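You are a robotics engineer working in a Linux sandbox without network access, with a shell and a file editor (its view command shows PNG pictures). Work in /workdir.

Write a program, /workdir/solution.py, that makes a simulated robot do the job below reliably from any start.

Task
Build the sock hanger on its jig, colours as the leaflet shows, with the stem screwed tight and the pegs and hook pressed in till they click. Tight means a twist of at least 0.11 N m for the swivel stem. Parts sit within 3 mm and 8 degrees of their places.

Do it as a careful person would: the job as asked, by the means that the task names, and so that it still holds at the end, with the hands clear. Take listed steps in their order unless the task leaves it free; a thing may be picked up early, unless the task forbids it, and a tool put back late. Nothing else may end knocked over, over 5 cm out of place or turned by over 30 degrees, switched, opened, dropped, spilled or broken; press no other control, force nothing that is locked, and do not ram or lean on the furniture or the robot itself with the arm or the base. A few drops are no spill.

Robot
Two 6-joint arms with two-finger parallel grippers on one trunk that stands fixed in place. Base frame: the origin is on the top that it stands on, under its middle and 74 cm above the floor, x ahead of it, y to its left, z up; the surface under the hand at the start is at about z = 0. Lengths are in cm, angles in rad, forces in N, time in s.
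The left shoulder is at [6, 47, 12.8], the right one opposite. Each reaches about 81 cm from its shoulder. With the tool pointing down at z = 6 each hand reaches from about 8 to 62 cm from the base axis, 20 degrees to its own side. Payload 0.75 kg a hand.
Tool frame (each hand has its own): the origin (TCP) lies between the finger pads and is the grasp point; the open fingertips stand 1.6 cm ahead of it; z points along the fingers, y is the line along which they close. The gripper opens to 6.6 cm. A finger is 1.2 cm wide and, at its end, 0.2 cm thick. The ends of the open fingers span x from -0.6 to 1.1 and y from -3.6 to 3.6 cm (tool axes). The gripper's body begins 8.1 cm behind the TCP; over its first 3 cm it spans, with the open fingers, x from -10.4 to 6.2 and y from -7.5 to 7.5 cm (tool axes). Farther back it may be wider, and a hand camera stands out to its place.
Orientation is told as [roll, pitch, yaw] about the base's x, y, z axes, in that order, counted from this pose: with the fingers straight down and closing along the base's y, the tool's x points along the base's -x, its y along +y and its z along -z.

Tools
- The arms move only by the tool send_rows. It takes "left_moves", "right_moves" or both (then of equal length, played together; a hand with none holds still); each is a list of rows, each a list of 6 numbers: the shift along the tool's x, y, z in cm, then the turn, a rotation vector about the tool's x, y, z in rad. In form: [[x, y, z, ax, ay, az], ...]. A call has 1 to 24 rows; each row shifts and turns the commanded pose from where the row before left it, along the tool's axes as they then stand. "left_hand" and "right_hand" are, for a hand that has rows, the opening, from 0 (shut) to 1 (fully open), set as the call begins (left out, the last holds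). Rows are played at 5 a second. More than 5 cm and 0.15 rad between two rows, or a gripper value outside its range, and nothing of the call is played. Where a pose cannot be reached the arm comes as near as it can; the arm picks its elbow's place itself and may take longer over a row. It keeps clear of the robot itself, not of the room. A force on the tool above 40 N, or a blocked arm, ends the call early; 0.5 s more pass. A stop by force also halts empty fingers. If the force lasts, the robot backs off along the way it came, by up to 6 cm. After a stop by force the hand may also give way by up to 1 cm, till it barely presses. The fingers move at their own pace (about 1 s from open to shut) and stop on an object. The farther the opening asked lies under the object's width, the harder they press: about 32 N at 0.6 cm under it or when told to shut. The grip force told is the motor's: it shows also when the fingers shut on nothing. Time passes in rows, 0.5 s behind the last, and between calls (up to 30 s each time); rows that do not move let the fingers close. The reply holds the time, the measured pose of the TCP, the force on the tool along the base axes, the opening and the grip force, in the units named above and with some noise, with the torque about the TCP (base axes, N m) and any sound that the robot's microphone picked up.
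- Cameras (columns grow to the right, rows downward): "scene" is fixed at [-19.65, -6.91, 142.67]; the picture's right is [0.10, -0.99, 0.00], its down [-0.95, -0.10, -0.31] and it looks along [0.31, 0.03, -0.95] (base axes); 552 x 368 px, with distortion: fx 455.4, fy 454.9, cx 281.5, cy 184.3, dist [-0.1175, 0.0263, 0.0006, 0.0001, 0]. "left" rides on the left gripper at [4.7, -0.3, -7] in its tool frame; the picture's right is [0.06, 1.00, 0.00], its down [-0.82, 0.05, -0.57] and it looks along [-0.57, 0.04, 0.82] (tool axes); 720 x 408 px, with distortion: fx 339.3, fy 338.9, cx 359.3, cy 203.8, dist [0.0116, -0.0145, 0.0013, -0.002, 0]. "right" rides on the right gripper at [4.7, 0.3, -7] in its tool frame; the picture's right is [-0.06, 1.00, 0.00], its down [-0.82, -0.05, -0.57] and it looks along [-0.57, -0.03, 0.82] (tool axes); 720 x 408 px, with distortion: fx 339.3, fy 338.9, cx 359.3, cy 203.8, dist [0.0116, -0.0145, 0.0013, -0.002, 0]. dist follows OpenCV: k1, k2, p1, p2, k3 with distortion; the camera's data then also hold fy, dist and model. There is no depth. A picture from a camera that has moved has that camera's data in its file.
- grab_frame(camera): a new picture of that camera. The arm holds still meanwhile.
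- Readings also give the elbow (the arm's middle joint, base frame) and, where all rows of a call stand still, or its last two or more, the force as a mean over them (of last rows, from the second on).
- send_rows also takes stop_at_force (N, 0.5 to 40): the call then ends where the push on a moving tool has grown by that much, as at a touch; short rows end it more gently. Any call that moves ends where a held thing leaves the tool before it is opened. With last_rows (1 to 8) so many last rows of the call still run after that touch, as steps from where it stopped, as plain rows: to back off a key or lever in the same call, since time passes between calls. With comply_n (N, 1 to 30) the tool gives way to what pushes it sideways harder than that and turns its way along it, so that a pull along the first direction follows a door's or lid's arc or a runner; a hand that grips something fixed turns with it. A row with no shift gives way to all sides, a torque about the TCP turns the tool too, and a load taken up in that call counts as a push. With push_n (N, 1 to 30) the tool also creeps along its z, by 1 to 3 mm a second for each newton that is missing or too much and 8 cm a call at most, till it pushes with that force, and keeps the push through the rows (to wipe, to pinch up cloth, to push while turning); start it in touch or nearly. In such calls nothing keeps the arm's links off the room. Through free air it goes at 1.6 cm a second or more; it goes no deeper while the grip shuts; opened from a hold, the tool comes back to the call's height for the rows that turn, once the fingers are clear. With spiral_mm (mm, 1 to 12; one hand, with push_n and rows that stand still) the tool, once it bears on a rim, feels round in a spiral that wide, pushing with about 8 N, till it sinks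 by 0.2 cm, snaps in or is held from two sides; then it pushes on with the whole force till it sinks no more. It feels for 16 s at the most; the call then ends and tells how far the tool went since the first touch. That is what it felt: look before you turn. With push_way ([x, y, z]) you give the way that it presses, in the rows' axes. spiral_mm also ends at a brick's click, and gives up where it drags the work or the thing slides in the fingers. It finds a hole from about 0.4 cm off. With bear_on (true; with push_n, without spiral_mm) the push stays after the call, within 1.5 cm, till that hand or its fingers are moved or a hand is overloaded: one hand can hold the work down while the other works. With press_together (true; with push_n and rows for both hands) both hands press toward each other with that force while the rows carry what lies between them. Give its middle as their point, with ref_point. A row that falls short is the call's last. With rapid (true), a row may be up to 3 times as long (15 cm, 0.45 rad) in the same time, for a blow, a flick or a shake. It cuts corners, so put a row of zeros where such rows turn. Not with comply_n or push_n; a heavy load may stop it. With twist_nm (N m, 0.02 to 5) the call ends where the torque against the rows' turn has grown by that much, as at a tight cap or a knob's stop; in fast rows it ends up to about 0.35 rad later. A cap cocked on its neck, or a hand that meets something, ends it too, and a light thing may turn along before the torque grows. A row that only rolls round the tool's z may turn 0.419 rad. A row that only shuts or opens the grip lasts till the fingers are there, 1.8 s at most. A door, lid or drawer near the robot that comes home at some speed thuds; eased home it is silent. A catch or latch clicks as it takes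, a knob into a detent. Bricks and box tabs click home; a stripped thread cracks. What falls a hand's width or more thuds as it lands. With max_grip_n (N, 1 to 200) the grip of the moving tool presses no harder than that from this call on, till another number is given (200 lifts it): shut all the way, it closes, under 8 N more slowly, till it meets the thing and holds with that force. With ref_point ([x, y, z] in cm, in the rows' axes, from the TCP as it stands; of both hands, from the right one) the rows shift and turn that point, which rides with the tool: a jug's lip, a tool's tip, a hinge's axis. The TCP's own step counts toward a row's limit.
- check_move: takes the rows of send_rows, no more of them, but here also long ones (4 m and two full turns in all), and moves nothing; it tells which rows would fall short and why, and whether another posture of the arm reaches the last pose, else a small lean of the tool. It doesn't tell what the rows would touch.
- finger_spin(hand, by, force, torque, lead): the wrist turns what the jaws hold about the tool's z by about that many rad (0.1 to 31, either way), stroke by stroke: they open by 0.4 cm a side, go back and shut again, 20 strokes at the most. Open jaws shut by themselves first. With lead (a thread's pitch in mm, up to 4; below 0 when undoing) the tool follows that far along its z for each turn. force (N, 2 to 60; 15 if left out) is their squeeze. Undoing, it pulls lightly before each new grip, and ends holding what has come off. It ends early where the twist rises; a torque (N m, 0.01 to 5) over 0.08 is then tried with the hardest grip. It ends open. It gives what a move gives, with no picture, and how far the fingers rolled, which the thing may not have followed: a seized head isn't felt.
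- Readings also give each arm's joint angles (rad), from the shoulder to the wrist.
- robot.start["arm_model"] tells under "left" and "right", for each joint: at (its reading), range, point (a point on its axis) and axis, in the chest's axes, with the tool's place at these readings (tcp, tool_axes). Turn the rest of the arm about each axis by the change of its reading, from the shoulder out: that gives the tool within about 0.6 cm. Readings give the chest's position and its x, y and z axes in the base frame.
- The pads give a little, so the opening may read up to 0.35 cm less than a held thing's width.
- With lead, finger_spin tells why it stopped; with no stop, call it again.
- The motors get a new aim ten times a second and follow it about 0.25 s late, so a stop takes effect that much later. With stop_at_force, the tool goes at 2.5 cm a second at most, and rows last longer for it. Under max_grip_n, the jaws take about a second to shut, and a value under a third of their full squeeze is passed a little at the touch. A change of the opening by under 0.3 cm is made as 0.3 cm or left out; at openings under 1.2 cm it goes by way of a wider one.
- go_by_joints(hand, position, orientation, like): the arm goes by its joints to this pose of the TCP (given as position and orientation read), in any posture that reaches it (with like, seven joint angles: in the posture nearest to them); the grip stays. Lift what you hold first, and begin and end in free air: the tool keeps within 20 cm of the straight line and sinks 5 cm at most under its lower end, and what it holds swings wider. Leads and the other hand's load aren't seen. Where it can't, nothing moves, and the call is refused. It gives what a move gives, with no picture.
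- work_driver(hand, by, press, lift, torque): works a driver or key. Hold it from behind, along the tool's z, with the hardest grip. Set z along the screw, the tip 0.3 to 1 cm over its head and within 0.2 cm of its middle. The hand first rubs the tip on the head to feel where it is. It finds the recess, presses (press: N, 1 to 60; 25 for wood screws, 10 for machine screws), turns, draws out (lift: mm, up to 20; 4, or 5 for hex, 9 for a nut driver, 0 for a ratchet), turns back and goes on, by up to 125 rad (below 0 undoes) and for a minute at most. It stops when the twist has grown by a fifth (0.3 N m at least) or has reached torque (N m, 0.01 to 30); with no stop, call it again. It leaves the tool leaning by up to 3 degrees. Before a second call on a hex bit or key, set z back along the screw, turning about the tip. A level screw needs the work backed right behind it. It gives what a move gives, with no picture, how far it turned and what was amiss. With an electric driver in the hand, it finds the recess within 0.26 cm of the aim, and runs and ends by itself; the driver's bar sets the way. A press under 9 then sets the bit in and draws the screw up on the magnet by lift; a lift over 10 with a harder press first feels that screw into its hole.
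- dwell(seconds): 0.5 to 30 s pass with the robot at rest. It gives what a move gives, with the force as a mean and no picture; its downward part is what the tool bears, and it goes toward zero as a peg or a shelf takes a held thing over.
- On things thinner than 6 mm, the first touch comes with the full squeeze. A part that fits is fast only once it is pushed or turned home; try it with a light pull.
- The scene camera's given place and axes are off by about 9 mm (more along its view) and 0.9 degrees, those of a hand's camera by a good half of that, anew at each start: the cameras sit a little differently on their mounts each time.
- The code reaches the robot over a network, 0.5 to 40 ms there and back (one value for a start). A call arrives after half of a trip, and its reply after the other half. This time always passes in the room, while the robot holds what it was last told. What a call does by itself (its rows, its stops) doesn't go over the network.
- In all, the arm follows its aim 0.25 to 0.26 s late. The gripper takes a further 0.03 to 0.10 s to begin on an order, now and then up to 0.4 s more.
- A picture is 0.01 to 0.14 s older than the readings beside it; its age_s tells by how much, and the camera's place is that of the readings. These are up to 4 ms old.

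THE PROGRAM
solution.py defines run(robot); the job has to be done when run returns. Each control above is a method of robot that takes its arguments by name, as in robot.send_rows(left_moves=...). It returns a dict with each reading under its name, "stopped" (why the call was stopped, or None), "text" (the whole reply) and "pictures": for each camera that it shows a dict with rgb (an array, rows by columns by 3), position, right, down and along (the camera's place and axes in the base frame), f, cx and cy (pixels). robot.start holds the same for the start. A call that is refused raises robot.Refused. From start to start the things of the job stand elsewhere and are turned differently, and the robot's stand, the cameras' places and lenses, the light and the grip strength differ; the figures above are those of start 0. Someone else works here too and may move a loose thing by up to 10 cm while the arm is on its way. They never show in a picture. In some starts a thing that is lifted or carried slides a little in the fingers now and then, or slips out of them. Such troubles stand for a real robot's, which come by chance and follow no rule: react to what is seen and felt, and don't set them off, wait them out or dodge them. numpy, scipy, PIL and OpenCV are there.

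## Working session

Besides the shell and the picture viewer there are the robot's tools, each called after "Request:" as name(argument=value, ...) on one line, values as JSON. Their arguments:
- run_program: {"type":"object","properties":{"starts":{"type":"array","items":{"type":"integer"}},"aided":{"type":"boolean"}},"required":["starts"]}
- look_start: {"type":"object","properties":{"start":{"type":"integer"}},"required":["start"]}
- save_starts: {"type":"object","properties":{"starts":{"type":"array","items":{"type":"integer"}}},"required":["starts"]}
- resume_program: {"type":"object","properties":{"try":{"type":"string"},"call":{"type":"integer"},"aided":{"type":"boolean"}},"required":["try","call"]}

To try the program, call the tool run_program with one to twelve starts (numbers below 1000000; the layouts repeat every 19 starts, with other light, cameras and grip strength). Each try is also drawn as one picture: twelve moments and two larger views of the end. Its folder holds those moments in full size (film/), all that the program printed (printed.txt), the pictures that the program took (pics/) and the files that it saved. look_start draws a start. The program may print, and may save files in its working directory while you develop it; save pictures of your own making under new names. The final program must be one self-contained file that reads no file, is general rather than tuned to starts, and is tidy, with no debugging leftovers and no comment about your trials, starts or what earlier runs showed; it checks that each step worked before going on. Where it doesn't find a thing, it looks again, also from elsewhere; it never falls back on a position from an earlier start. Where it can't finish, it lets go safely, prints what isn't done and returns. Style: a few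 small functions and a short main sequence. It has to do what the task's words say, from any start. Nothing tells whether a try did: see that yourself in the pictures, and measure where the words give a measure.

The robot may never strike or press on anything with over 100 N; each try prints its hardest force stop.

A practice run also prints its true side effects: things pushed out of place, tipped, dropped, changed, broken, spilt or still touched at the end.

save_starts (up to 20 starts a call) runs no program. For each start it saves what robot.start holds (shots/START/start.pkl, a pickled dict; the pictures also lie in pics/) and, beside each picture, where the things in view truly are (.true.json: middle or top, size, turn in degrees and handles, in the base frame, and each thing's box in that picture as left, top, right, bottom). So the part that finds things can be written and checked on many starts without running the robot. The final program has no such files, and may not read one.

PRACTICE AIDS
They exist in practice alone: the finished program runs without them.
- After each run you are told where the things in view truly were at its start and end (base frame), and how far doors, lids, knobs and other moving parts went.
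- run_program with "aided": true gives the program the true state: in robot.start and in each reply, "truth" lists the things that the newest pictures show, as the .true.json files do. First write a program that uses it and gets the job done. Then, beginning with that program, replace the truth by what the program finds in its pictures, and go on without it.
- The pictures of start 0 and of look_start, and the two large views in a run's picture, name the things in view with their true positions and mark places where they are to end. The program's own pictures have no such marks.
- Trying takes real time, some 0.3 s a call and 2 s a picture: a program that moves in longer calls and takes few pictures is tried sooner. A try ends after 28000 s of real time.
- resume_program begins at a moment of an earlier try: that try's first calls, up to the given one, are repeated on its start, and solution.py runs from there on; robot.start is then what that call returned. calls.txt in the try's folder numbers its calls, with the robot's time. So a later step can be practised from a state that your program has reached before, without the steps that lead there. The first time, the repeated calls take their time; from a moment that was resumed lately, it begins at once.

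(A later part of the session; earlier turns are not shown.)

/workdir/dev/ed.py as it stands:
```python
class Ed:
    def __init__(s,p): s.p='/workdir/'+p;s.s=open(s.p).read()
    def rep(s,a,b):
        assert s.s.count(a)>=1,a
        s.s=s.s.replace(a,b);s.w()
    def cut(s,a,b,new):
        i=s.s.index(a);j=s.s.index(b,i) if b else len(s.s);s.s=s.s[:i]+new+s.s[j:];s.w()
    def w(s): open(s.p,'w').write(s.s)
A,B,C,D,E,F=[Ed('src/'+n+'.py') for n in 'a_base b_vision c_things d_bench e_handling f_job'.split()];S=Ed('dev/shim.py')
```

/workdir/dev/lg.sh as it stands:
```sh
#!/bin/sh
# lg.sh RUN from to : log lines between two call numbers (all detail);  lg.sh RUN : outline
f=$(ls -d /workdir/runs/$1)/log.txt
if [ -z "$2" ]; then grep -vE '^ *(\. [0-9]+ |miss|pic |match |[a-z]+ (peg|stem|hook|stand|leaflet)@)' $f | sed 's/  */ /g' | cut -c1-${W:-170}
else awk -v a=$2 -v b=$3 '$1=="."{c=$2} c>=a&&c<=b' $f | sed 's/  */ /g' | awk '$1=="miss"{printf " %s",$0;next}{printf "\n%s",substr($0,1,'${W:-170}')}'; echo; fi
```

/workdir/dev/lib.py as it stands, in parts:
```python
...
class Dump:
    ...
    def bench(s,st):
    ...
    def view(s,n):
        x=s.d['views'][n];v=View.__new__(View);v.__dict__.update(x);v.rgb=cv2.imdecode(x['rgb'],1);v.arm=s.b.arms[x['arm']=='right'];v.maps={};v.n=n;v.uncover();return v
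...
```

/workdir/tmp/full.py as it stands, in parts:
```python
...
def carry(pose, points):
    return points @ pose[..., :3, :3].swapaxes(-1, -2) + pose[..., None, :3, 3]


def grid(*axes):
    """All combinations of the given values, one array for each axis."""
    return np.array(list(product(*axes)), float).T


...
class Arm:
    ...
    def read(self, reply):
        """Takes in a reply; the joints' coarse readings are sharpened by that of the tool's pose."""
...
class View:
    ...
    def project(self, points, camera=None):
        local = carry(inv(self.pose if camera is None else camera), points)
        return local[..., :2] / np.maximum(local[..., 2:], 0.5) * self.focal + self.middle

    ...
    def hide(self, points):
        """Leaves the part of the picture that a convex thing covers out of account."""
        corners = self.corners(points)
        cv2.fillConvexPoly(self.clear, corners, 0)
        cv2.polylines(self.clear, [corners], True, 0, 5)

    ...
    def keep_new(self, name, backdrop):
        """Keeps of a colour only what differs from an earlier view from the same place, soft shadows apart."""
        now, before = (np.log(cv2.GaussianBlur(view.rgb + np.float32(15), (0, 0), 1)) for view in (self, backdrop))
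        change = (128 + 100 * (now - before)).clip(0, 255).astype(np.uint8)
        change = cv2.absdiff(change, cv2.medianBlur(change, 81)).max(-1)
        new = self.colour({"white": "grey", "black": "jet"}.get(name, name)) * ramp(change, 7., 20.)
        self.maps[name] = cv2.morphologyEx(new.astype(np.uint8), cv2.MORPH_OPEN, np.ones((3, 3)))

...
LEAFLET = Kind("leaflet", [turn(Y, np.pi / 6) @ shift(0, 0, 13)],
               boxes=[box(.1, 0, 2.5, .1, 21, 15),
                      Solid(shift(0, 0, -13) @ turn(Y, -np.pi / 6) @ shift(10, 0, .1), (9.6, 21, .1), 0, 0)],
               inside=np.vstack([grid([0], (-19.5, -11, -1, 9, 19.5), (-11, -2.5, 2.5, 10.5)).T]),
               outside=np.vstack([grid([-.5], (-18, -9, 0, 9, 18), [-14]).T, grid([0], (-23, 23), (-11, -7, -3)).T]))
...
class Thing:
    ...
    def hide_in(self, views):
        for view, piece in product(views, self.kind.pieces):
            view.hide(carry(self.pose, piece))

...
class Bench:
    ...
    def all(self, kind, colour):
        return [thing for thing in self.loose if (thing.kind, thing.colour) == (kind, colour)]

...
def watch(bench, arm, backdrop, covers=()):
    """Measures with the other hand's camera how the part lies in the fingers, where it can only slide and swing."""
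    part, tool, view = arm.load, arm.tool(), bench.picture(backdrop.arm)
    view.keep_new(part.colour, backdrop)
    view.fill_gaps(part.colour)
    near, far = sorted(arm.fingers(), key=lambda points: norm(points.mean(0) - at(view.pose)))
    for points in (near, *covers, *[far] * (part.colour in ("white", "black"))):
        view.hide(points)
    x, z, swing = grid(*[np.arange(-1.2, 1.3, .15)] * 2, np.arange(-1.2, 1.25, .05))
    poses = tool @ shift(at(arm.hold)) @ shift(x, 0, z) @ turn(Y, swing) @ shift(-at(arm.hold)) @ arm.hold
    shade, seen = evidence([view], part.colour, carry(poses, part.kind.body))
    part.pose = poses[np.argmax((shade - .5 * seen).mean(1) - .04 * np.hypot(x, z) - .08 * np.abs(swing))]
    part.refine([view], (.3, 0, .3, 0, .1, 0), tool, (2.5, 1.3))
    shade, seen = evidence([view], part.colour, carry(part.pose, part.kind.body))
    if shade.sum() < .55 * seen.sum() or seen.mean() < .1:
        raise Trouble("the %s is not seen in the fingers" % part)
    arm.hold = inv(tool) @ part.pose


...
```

```bash
cd /workdir; export W=200; sh dev/lg.sh 040_start31 509 535 | grep -v "^ miss" | cut -c1-200; sh dev/lg.sh 040_start33 867 876| cut -c1-200;  sh dev/lg.sh 040_start38 102 112| cut -c1-200
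```

```text
 . 509 1085.6 l 2 [19.09 12.08 10.98] F [-0.3, -3.3, 0.5] Tz 0.01 w 3.35 0.1 q [-0.45 1.1 -1.55] 
 > take Move(left room 0.80 score 0.97 w3.3 to [23.4 11.94 2.03] z[ 0.43 -0.02 -0.9 ] q[ 1.41 0.05 1.97 -0.45 1.09 -1.55] white peg@[23.97 11.91 1.3 ][-0.99 0.06 0.13]) call 509 ev 123
 . 510 1088.0 l 7 [20.52 12.02 7.82] F [-0.2, -0.8, 1.5] Tz 0.01 w 3.35 0.1 q [-0.48 0.99 -1.54]   miss [-0.1 -0.07 -0.08]
 . 511 1089.7 l 6 [21.55 11.98 5.63] F [-0.1, -1.1, 2.3] Tz 0.02 w 3.35 0.1 q [-0.51 0.91 -1.51]   miss [-0.15 -0.05 -0.01]
 . 512 1091.3 l 5 [22.61 11.97 3.83] F [-0.9, -0.8, 2.6] Tz -0.01 w 3.35 0.0 q [-0.54 0.86 -1.5 ]   miss [ 0.07 -0.01 -0. ]
 . 513 1092.8 l 5 [23.33 11.89 2.03] F [-0.4, -0.3, 1.7] Tz 0.01 w 3.35 0.0 q [-0.56 0.81 -1.48]   miss [-0.07 -0.05 0. ]
 . 514 1094.2 l 2 [23.4 11.88 2.01] F [-2.0, -0.8, 4.4] Tz -0.01 w 2.27 28.4 q [-0.57 0.8 -1.48] 
 > plan_lift left call 514 ev 124
 < plan_lift Move(left room 0.80 score 0.80 w2.27 to [23.4 11.88 12.01] z[ 0.43 -0.02 -0.9 ] q[ 1.3 0.25 2.05 -0.57 0.8 -1.48] None) [ 0. 0. 10.] cpu 0.1
 . 515 1096.2 l 5 [23.41 12.06 3.87] F [-0.6, 0.0, -2.4] Tz -0.01 w 2.27 27.8 q [-0.54 0.85 -1.52]   miss [ 0.02 0.18 -0.14]
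 . 516 1098.0 l 6 [23.38 11.87 6.37] F [-1.4, -0.7, -3.2] Tz 0.02 w 2.27 27.6 q [-0.5 0.92 -1.58]   miss [-0.02 -0.01 -0.14]
 . 517 1099.5 l 5 [23.44 11.94 11.82] F [0.2, 1.0, -2.6] Tz 0.04 w 2.27 28.1 q [-0.44 1.08 -1.68]   miss [ 0.04 0.06 -0.19]
 < fetch left cpu 0.9
 > set_in left white peg(11.5,0.0) call 517 ev 125
 > come_near left white peg(11.5,0.0) call 517 ev 126
 . 518 1104.7 l 23 [45.32 -0.03 23.25] F [-2.9, 3.1, 0.1] Tz -0.03 w 2.27 27.6 q [ 0.77 0.64 -0.93] 
 . 519 1108.2 r 12 [ 42.14 -16.82 18.83] F [0.7, 0.0, 1.3] Tz 0.0 w 6.61 0.1 q [ 0.71 1.17 -0.54] 
 pic 109 right call 520 [ 39.31 -23.42 22.28]
 . 521 1112.2 l 14 [47.19 -4.68 17.22] F [-4.8, 3.5, 0.5] Tz -0.05 w 2.27 27.7 q [ 0.81 0.57 -0.97]   miss [ 0.11 0.13 -0.14]
 < come_near view109 cpu 0.6
 > watch left view109 call 521 ev 127
 pic 110 right call 522 [ 39.29 -23.42 22.16]
 < watch white peg@[47.47 -5.46 16.79][ 0.04 -0.13 0.99] hold [-0.1 0. 0.93] [-0.9 -0. -0.43] TRUE-EST [-0.14 -0.26 -0.42] tilt 3/8 cpu 0.2
 . 523 1113.9 l 5 [47.07 -4.69 16.85] F [5.0, -5.0, -1.4] Tz -0.06 w 2.27 27.9 q [ 1.26 0.46 -1.41]   miss [ 0.07 -0.11 -0.17]
 . 524 1115.9 l 5 [46.88 -4.6 16.1 ] F [0.3, -1.8, 1.5] Tz -0.04 w 2.27 28.2 q [ 1.32 0.45 -1.48]   miss [-0.12 -0.02 0.34]
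 . 525 1117.3 l 4 [47. -4.56 16.04] F [-1.1, 1.5, 1.4] Tz -0.04 w 2.27 28.0 q [ 1.32 0.45 -1.48]   miss [0. 0.02 0.27]
 . 526 1118.5 l 3 [47.03 -4.53 15.95] F [-3.7, 3.5, 2.5] Tz -0.01 w 2.27 27.5 q [ 1.32 0.45 -1.47]   miss [0.03 0.05 0.19]
 . 527 1120.0 l 5 [47.02 -4.7 15.97] F [-1.8, 1.9, 8.1] Tz -0.03 w 2.27 27.9 q [ 1.41 0.44 -1.56]   miss [ 0.02 -0.12 1.46]
 . 528 1121.6 l 5 [47. -4.55 13.64] F [-0.4, -0.4, 1.5] Tz 0.01 w 2.25 28.2 q [ 1.38 0.45 -1.55]   miss [-0. 0.03 -0.87]
 . 529 1123.4 l 4 [47.19 -4.49 13.96] F [4.5, -4.9, -0.7] Tz -0.05 w 2.25 28.5 q [ 1.39 0.44 -1.57]   miss [ 0.19 0.09 -0.55]
 . 530 1124.7 l 4 [46.95 -4.51 13.85] F [2.0, -1.7, -2.1] Tz -0.02 w 2.25 28.3 q [ 1.37 0.45 -1.53]   miss [-0.05 0.07 -0.67]
 . 531 1126.0 l 4 [47.13 -4.56 14.47] F [4.7, -4.7, -0.5] Tz -0.02 w 2.25 27.9 q [ 1.4 0.44 -1.57]   miss [ 0.13 0.02 -0.04]
 > watch left view109 [arr] call 531 ev 128
 pic 111 right call 532 [ 39.27 -23.35 22. ]
 < watch white peg@[47.67 -6.11 14.74][-0.29 0.82 0.5 ] hold [-0.95 0. 1.36] [-0.08 -0. -1. ] TRUE-EST [-1.31 3.11 -2.59] tilt 3/60 cpu 0.2
 . 533 1128.0 l 6 [46.81 -4.54 16.69] F [-0.2, -0.1, -2.9] Tz 0.0 w 2.25 27.9 q [ 1.26 0.47 -1.41]   miss [-0.19 0.04 -0.32]
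 > come_near left white peg(11.5,0.0) call 533 ev 129
 !! come_near Trouble('the white peg cannot be brought to its seat as it is held')
 !! set_in Trouble('the white peg cannot be brought to its seat as it is held')
!! mount Trouble('the white peg cannot be brought to its seat as it is held')
> clear_hands call 533 ev 130
 . 534 1128.9 l 2 [46.81 -4.55 16.75] F [0.6, -0.8, -2.9] Tz 0.0 w 2.25 28.2 q [ 1.26 0.47 -1.41] 
 > lay_down left call 534 ev 131
 . 535 1132.3 r 12 [ 32.86 -43. 34.71] F [1.1, 0.4, -2.0] Tz 0.03 w 6.61 0.1 q [0.01 1.71 0. ] 

 . 867 1643.6 l 2 [52.61 25.4 11.89] F [7.9, -1.8, 0.9] Tz -0.07 w 3.33 0.0 q [0.14 1.56 1.22] 
 > take Move(left room 0.80 score 0.88 w3.3 to [51.08 24.06 2.3 ] z[-0.15 -0.16 -0.98] q[0.38 0.65 0.98 0.14 1.56 1.22] yellow peg@[50.81 23.78 1.47][0.69 0.71 0.13]) call 867 ev 249
 . 868 1645.8 l 7 [52.1 25.09 8.53] F [5.6, -3.0, -0.7] Tz 0.04 w 3.33 0.1 q [0.14 1.45 1.22]   miss [ 0.05 0.02 -0.12]
 . 869 1647.9 l 5 [51.69 24.72 6.42] F [0.5, -0.7, 1.7] Tz 0.03 w 3.33 0.0 q [0.14 1.37 1.21]   miss [0.02 0.03 0.21]
 . 870 1649.5 l 5 [51.43 24.29 4.41] F [1.0, -0.3, 1.2] Tz 0.03 w 3.33 0.0 q [0.15 1.32 1.2 ]   miss [ 0.05 -0.08 0.15]
 . 871 1651.1 l 5 [51.09 24.01 2.34] F [1.1, -0.4, 0.9] Tz 0.01 w 3.33 0.0 q [0.14 1.26 1.19]   miss [ 0.01 -0.05 0.04]
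 . 872 1652.4 l 2 [51.01 24.04 2.18] F [3.5, -1.4, 3.5] Tz 0.02 w 2.26 24.6 q [0.14 1.26 1.19] 
 > plan_lift left call 872 ev 250
 < plan_lift Move(left room 0.80 score 0.79 w2.26 to [51.01 24.04 12.18] z[-0.15 -0.15 -0.98] q[0.42 0.69 1.23 0.14 1.26 1.19] None) [ 0. 0. 10.] cpu 0.1
 . 873 1654.6 l 5 [50.91 24.06 3.78] F [1.0, -0.6, -2.1] Tz -0.05 w 2.26 24.9 q [0.14 1.31 1.19]   miss [-0.09 0.02 -0.4 ]
 . 874 1656.5 l 6 [50.98 23.97 6.5 ] F [0.5, -0.2, -1.8] Tz -0.03 w 2.26 25.4 q [0.14 1.37 1.21]   miss [-0.03 -0.07 -0.18]
 . 875 1658.3 l 5 [50.98 24.14 12.08] F [0.5, 0.6, -2.2] Tz -0.02 w 0.0 17.9 q [0.13 1.52 1.25] STOP stopped in row 5 (left hand): the held thing left the tool; the commanded pose is now the measured 
 !! take Stopped('stopped in row 5 (left hand): the held thing left the tool; the commanded pose is now the measured one')
 !! fetch Stopped('stopped in row 5 (left hand): the held thing left the tool; the commanded pose is now the measured one')
!! mount Stopped('stopped in row 5 (left hand): the held thing left the tool; the commanded pose is now the measured one')
> clear_hands call 875 ev 251
 . 876 1659.2 l 2 [50.99 24.14 12.08] F [1.4, -0.4, -0.3] Tz 0.03 w 0.0 18.5 q [0.13 1.52 1.25] 

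 . 102 174.9 r 2 [ 38.84 -15.48 11.67] F [2.9, 3.5, 0.3] Tz -0.05 w 2.2 0.1 q [-0.02 1.32 -0.23] 
 > take Move(right room 0.77 score 0.93 w2.2 to [ 38.78 -15.7 1.84] z[-0.01 -0.01 -1. ] q[ 0.77 0.37 1.44 -0.02 1.32 -0.23] red peg@[ 40.06 -13.94 1.25][0.58 0.8 0.13]) call 102 ev 9
 . 103 177.3 r 7 [ 38.79 -15.59 8.39] F [0.8, -0.1, 1.6] Tz -0.05 w 2.2 0.1 q [-0.03 1.21 -0.23]   miss [-0.03 0.06 0.06]
 . 104 179.1 r 6 [ 38.75 -15.68 5.87] F [-0.2, 1.1, 1.7] Tz -0.03 w 2.2 0.0 q [-0.02 1.15 -0.24]   miss [-0.06 -0.01 0.03]
 . 105 180.6 r 5 [ 38.94 -15.64 3.9 ] F [1.2, 0.6, 1.3] Tz 0.06 w 2.2 0.1 q [-0.02 1.1 -0.23]   miss [0.15 0.05 0.06]
 . 106 181.8 r 3 [ 38.76 -15.67 3.73] F [3.7, 3.3, -0.4] Tz -0.07 w 2.2 0.2 q [-0.02 1.09 -0.23]   miss [-0.03 0.01 -0.11]
 . 107 183.6 r 5 [ 38.72 -15.72 1.94] F [-0.6, 0.8, 2.0] Tz -0.03 w 2.2 0.0 q [-0.02 1.04 -0.23]   miss [-0.06 -0.02 0.11]
 . 108 184.8 r 2 [ 38.72 -15.75 1.9 ] F [-0.2, -0.6, 4.1] Tz -0.03 w 1.21 32.2 q [-0.02 1.04 -0.23] 
 > plan_lift right call 108 ev 10
 < plan_lift Move(right room 0.80 score 0.80 w1.21 to [ 38.72 -15.75 11.9 ] z[-0.01 -0.01 -1. ] q[ 0.77 0.48 1.6 -0.02 1.04 -0.23] None) [ 0. 0. 10.] cpu 0.1
 . 109 186.9 r 5 [ 38.59 -15.89 3.51] F [0.0, 0.4, -2.6] Tz -0.01 w 1.21 32.1 q [-0.02 1.09 -0.23]   miss [-0.13 -0.14 -0.39]
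 . 110 188.8 r 6 [ 38.64 -15.85 6.38] F [-0.5, 0.4, -1.8] Tz -0.03 w 1.21 32.4 q [-0.02 1.17 -0.23]   miss [-0.08 -0.1 -0.02]
 . 111 190.1 r 5 [ 38.74 -15.74 11.89] F [0.5, 0.5, -2.8] Tz 0.0 w 0.0 24.9 q [-0.02 1.33 -0.23] STOP stopped in row 5 (right hand): the held thing left the tool; the commanded pose is now the measure
 !! take Stopped('stopped in row 5 (right hand): the held thing left the tool; the commanded pose is now the measured one')
 !! fetch Stopped('stopped in row 5 (right hand): the held thing left the tool; the commanded pose is now the measured one')
!! mount Stopped('stopped in row 5 (right hand): the held thing left the tool; the commanded pose is now the measured one')
> clear_hands call 111 ev 11
 . 112 191.0 r 2 [ 38.75 -15.74 11.92] F [0.3, -0.1, 0.6] Tz -0.02 w 0.0 25.3 q [-0.02 1.33 -0.23] 
```

```bash
cd /workdir; cat dev/t_w5.py; OMP_NUM_THREADS=1 python dev/t_w5.py 040_start31 040_start32 040_start33 040_start35 040_start36 040_start37 040_start38 040_start46 040_start49 2>&1 | tail -40 | cut -c1-200
```

```text
# statistics of watch over dumped runs: t_w5.py RUN...   (first looks use the dumped hold; later looks the replayed one)
exec(open('/workdir/dev/lib.py').read())
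import os
if os.environ.get('P'): exec(open(os.environ['P']).read())
MID={'peg':-3.1,'stem':-.6,'hook':3.2};R=[];ims=[]
for run in sys.argv[1:]:
    D_=Dump(run);prev=None
    for e,E_ in enumerate(D_.ev):
        if E_['name']=='set_in': nom=None;seat=E_['args'][2]
        if E_['name']!='watch': continue
        b=D_.bench(e);arm=[x for x in b.arms if x.load][0];v=D_.view(E_['view']);back=D_.view(int(E_['args'][2][4:]));p=arm.load
        second=D_.ev[e-1]['name']=='watch'
        if nom is None: nom=arm.hold.copy();fresh=True
        elif not (second and fresh): fresh=False;arm.hold=prev if second else nom
        else: arm.hold=prev
        if os.environ.get('C') and p.colour not in os.environ['C']: prev=arm.hold;continue
        x,y=map(float,seat[seat.index('(')+1:-1].split(','));S_=Seat(p.kind,p.colour,x,y)
        b.picture=lambda arm:v;c0=at(arm.tool()@arm.hold@shift(0,0,MID[p.kind.name]))
        eye=at(seat_pose(b,S_,np.repeat([6.5,RING_TOP],8))@turn(Z,np.tile(AROUND,2))@shift(1.4,0,0))
        try: watch(b,arm,back,[eye]*(second and p.kind is PEG));ok=1
        except Trouble as t: ok=0
        prev=arm.hold
        c=at(p.pose@shift(0,0,MID[p.kind.name]));T=[t for t in v.truth if t['name'].endswith(p.kind.name)]
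        if not T: continue
        t=min(T,key=lambda t:norm(carry(D_.W,np.array([t['centre']]))[0]-c));tc=carry(D_.W,np.array([t['centre']]))[0]
        if norm(tc-c)>5: print('no truth',run,e);continue
        d=tc-c;tx=unit(np.cross(arm.tool()[:3,1],UP));tilt=np.degrees(np.arccos(p.pose[2,2].clip(-1,1)))
        R.append((p.colour,second,fresh,ok,d@tx,d@arm.tool()[:3,1],d[2],tilt-t['tilt'],(tc-c0)@tx,(tc-c0)[2],run,e))
        if not ok or abs(d@tx)>.25 or abs(d[2])>float(os.environ.get('Z',.45)) or abs(tilt-t['tilt'])>5:
            c=at(p.pose@shift(0,0,-3 if p.kind is PEG else 0));sc=1.5
            im=crop(v,c,draw(v,[p]),(250,250),sc);m=np.dstack([v.maps[p.colour]*v.clear]*3);m[v.clear==0]=(90,0,0);m=crop(v,c,m,(250,250),sc)
            cv2.putText(im,'%s %d ok%d x%.1f z%.1f t%d/%.0f'%(run[9:],e,ok,d@tx,d[2],t['tilt'],tilt),(3,14),0,.45,(0,0,255));ims.append(np.hstack([im,m]))
for col in ('red','yellow','white','black','blue'):
    for second in (0,1):
        A_=np.array([r[3:10] for r in R if r[0]==col and r[1]==second],float)
        if len(A_): print('%-7s %d n%3d fail %d mean'%(col,second,len(A_),(A_[:,0]==0).sum()),A_[:,1:5].mean(0),'sd',A_[:,1:5].std(0),'max',np.abs(A_[:,1:5]).max(0))
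A_=np.array([r[8:10] for r in R if r[2] and not r[1]]);print('true - planned hold at first look (x,z): pct',np.percentile(A_,[0,5,25,50,75,95,100],axis=0).T)
print(len(ims),'odd');ims and tile(ims[:15],3)
red     0 n 36 fail 0 mean [ 0.04 -0.   -0.04  0.25] sd [0.08 0.06 0.1  0.54] max [0.32 0.16 0.38 1.48]
red     1 n 36 fail 0 mean [ 0.04 -0.    0.05  0.41] sd [0.08 0.06 0.09 0.76] max [0.24 0.17 0.25 1.76]
yellow  0 n 34 fail 0 mean [ 0.02 -0.01 -0.01  0.3 ] sd [0.08 0.07 0.09 0.73] max [0.21 0.17 0.21 2.18]
yellow  1 n 34 fail 0 mean [ 0.01 -0.02  0.1   0.72] sd [0.07 0.07 0.13 1.11] max [0.15 0.21 0.46 3.77]
white   0 n 40 fail 0 mean [ 0.04 -0.03 -0.15  0.4 ] sd [0.11 0.07 0.18 1.81] max [0.31 0.22 0.49 6.16]
white   1 n 39 fail 0 mean [-0.07 -0.03 -0.14  1.98] sd [0.55 0.07 0.53 9.06] max [ 3.33  0.19  2.6  57.06]
black   0 n  7 fail 0 mean [0.08 0.   0.06 2.49] sd [0.05 0.06 0.06 0.74] max [0.16 0.11 0.16 3.81]
black   1 n  7 fail 0 mean [ 0.01 -0.02 -0.04 -0.79] sd [0.03 0.05 0.07 0.84] max [0.04 0.13 0.17 1.81]
blue    0 n  7 fail 0 mean [-0.    0.03  0.06  0.09] sd [0.08 0.05 0.05 0.53] max [0.15 0.11 0.1  1.01]
blue    1 n  7 fail 0 mean [-0.01  0.02  0.05 -0.06] sd [0.08 0.05 0.06 0.44] max [0.16 0.08 0.18 0.78]
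true - planned hold at first look (x,z): pct [[-0.44 -0.23 -0.09  0.01  0.1   0.26  0.73]
 [-0.46 -0.21 -0.05  0.03  0.11  0.21  0.33]]
13 odd
```

View /workdir/tmp/a.png

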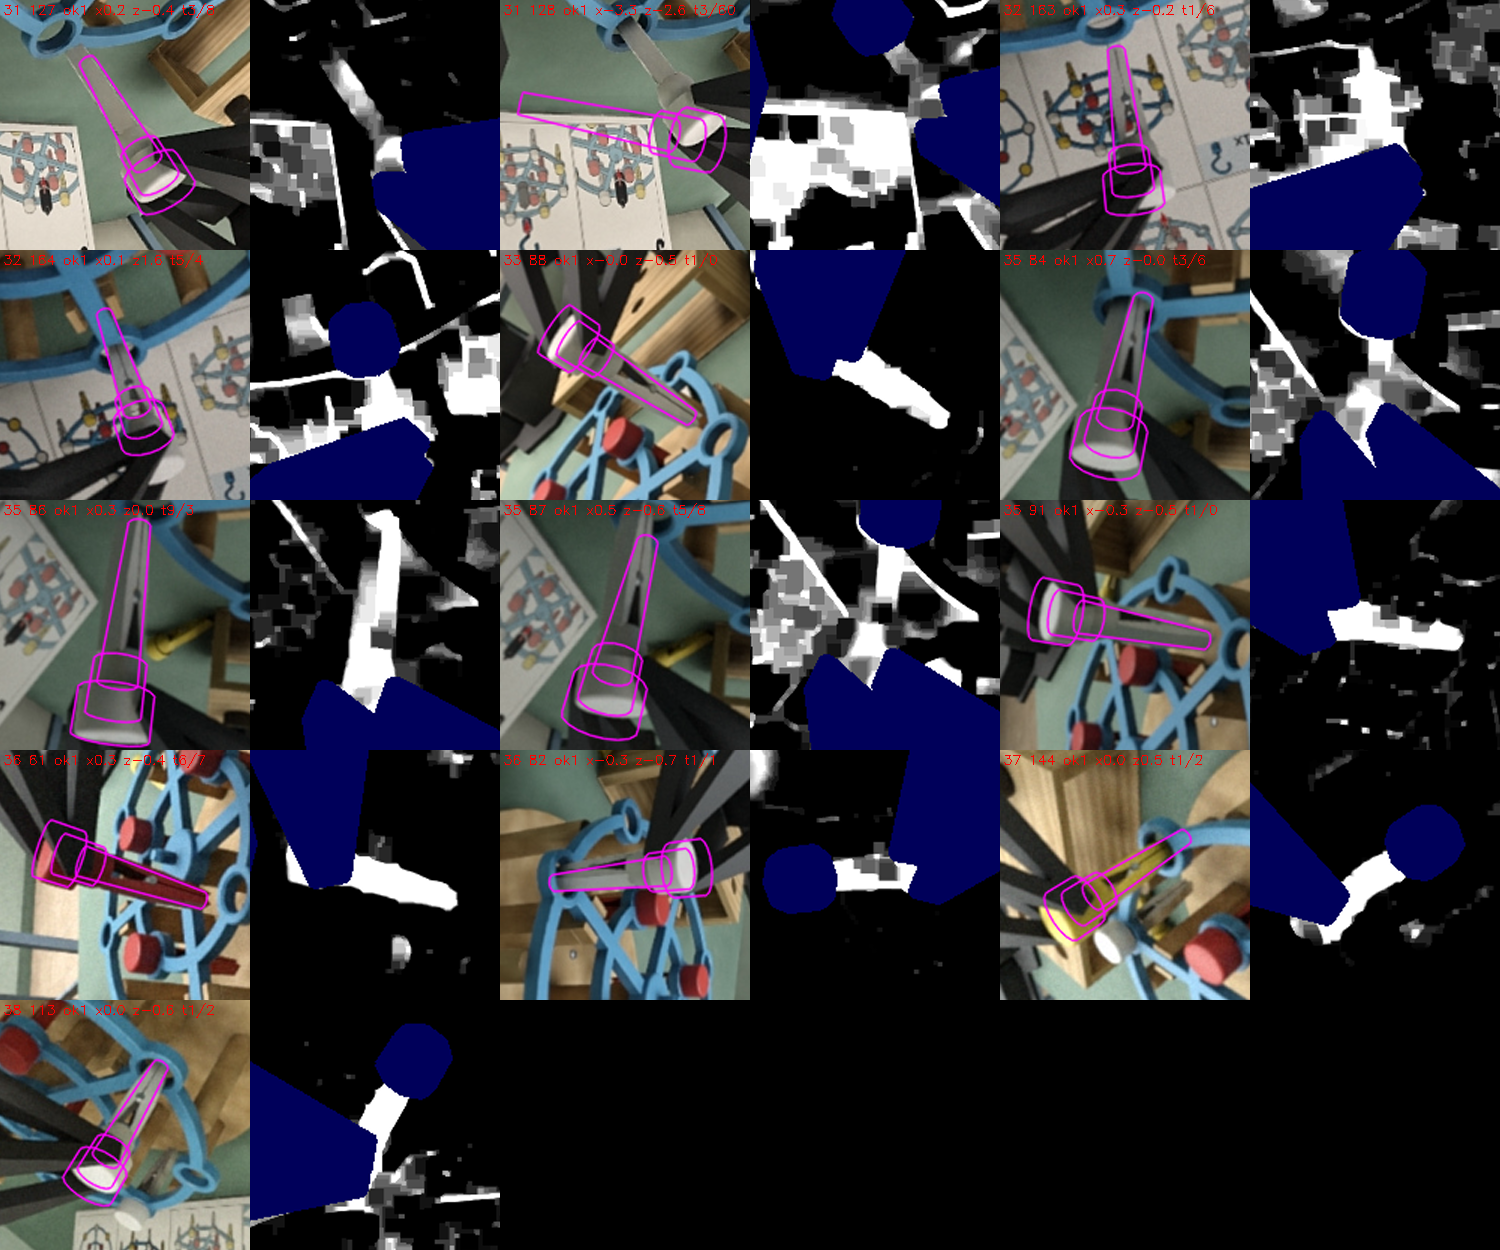

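```bash
cd /workdir; cat > tmp/e.py <<'E'
exec(open('/workdir/dev/ed.py').read())
B.rep('''        now, before = (np.log(cv2.GaussianBlur(view.rgb + np.float32(15), (0, 0), 1)) for view in (self, backdrop))
''','''        now, before = (np.log(cv2.GaussianBlur(view.rgb + np.float32(15), (0, 0), 1)) for view in (self, backdrop))
        spots = carry(self.pose, grid((-15, 15), (-15, 15), [28]).T)  # the camera may have crept a little
        creep = cv2.getPerspectiveTransform(*(view.project(spots).astype(np.float32) for view in (backdrop, self)))
        before = cv2.warpPerspective(before, creep, self.size, borderMode=cv2.BORDER_REPLICATE)
''')
E
python tmp/e.py; R="040_start31 040_start32 040_start33 040_start35 040_start36 040_start37 040_start38 040_start46 040_start49"; R2="034_start19 034_start20 034_start22 034_start23 034_start26 034_start27 034_start28 034_start30"; export OMP_NUM_THREADS=1; (C=white python dev/t_w5.py $R2 > tmp/o2 2>&1 & C=white python dev/t_w5.py $R > tmp/o1 2>&1; wait); cat tmp/o1 tmp/o2 | cut -c1-200
cat > tmp/e.py <<'E'
exec(open('/workdir/dev/ed.py').read())
F.rep('''        view.hide(points)
    x, z, swing''','''        view.hide(points)
    if part.colour == "white":
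        bench.all(LEAFLET, "white")[0].hide_in([view])
    x, z, swing''')
E
python tmp/e.py; (C=white python dev/t_w5.py $R2 > tmp/o2 2>&1 & sleep 15; C=white python dev/t_w5.py $R > tmp/o1 2>&1; wait); cat tmp/o1 tmp/o2 | cut -c1-200
```

```text
white   0 n 40 fail 0 mean [ 0.03 -0.03 -0.18  0.24] sd [0.1  0.07 0.18 1.65] max [0.31 0.22 0.52 6.07]
white   1 n 39 fail 1 mean [ 0.03 -0.03 -0.07  0.63] sd [0.17 0.07 0.2  2.43] max [ 0.63  0.19  0.7  11.25]
true - planned hold at first look (x,z): pct [[-0.26 -0.21 -0.06  0.02  0.11  0.23  0.38]
 [-0.46 -0.26 -0.1  -0.    0.07  0.19  0.3 ]]
9 odd
white   0 n 32 fail 0 mean [ 0.04  0.02 -0.19 -0.2 ] sd [0.08 0.07 0.14 0.76] max [0.18 0.18 0.47 2.04]
white   1 n 31 fail 0 mean [ 0.03  0.01 -0.08  0.91] sd [0.09 0.07 0.17 1.82] max [0.22 0.17 0.52 6.51]
true - planned hold at first look (x,z): pct [[-0.31 -0.23 -0.11 -0.01  0.08  0.3   0.54]
 [-0.09 -0.08 -0.02  0.03  0.05  0.12  0.24]]
4 odd
white   0 n 40 fail 2 mean [ 0.03 -0.03 -0.18  0.08] sd [0.1  0.07 0.17 1.61] max [0.31 0.22 0.52 5.71]
white   1 n 39 fail 3 mean [ 0.03 -0.03 -0.09  0.81] sd [0.17 0.07 0.18 2.28] max [ 0.61  0.19  0.7  11.25]
true - planned hold at first look (x,z): pct [[-0.26 -0.21 -0.06  0.02  0.11  0.23  0.38]
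 [-0.46 -0.26 -0.1  -0.    0.07  0.19  0.3 ]]
13 odd
white   0 n 32 fail 0 mean [ 0.04  0.02 -0.21 -0.22] sd [0.08 0.07 0.15 0.76] max [0.18 0.18 0.47 2.04]
white   1 n 31 fail 0 mean [ 0.03  0.01 -0.08  0.92] sd [0.09 0.07 0.17 1.82] max [0.22 0.17 0.52 6.51]
true - planned hold at first look (x,z): pct [[-0.31 -0.23 -0.11 -0.01  0.08  0.3   0.54]
 [-0.09 -0.08 -0.02  0.03  0.05  0.12  0.24]]
4 odd
```

View /workdir/tmp/a.png

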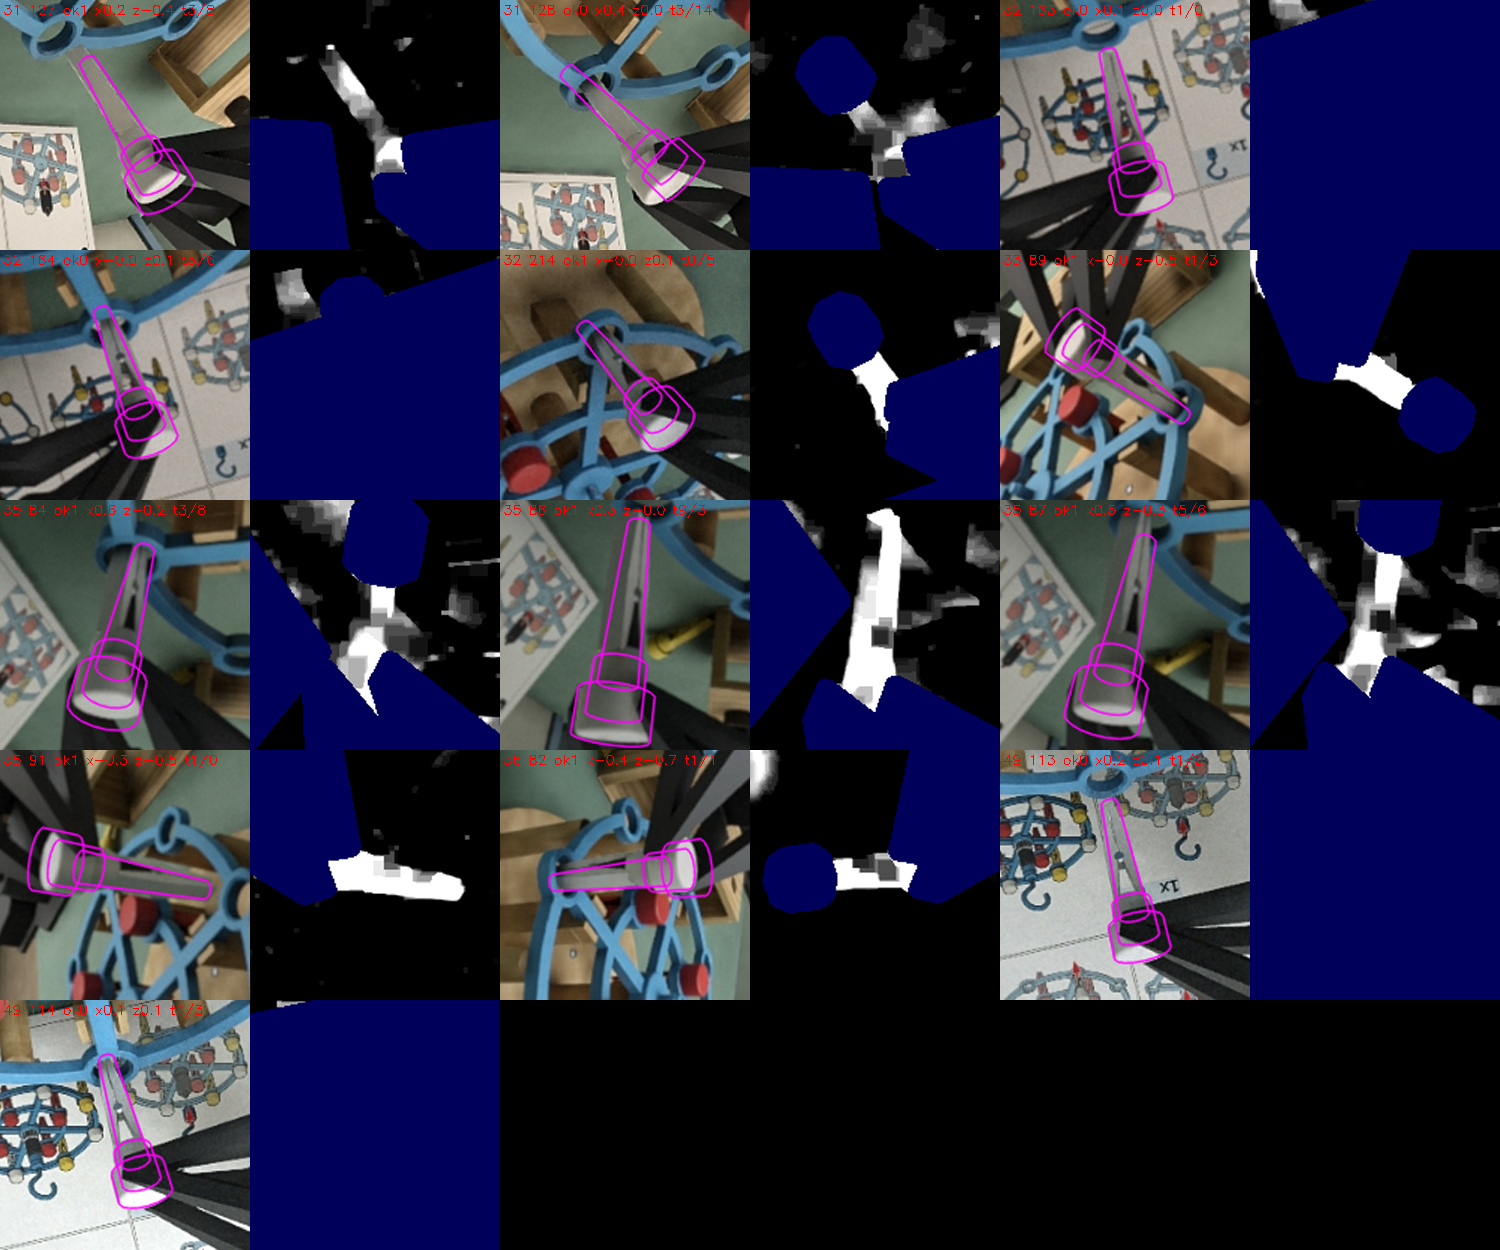

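```bash
cd /workdir && wc -l src/* && cat dev/build.sh && cat dev/ed.py
```

```text
  332 src/a_base.py
  231 src/b_vision.py
  152 src/c_things.py
  215 src/d_bench.py
  287 src/e_handling.py
  294 src/f_job.py
 1511 total
#!/bin/sh
# dev build: sh dev/build.sh [extra files]; final build: sh dev/build.sh final
cd /workdir
if [ "$1" = final ]; then cat src/[a-y]_*.py > solution.py; else cat src/[a-y]_*.py dev/shim.py "$@" > solution.py; fi
python -m py_compile solution.py && wc -l solution.py
class Ed:
    def __init__(s,p): s.p='/workdir/'+p;s.s=open(s.p).read()
    def rep(s,a,b):
        assert s.s.count(a)>=1,a
        s.s=s.s.replace(a,b);s.w()
    def cut(s,a,b,new):
        i=s.s.index(a);j=s.s.index(b,i) if b else len(s.s);s.s=s.s[:i]+new+s.s[j:];s.w()
    def w(s): open(s.p,'w').write(s.s)
A,B,C,D,E,F=[Ed('src/'+n+'.py') for n in 'a_base b_vision c_things d_bench e_handling f_job'.split()];S=Ed('dev/shim.py')
```

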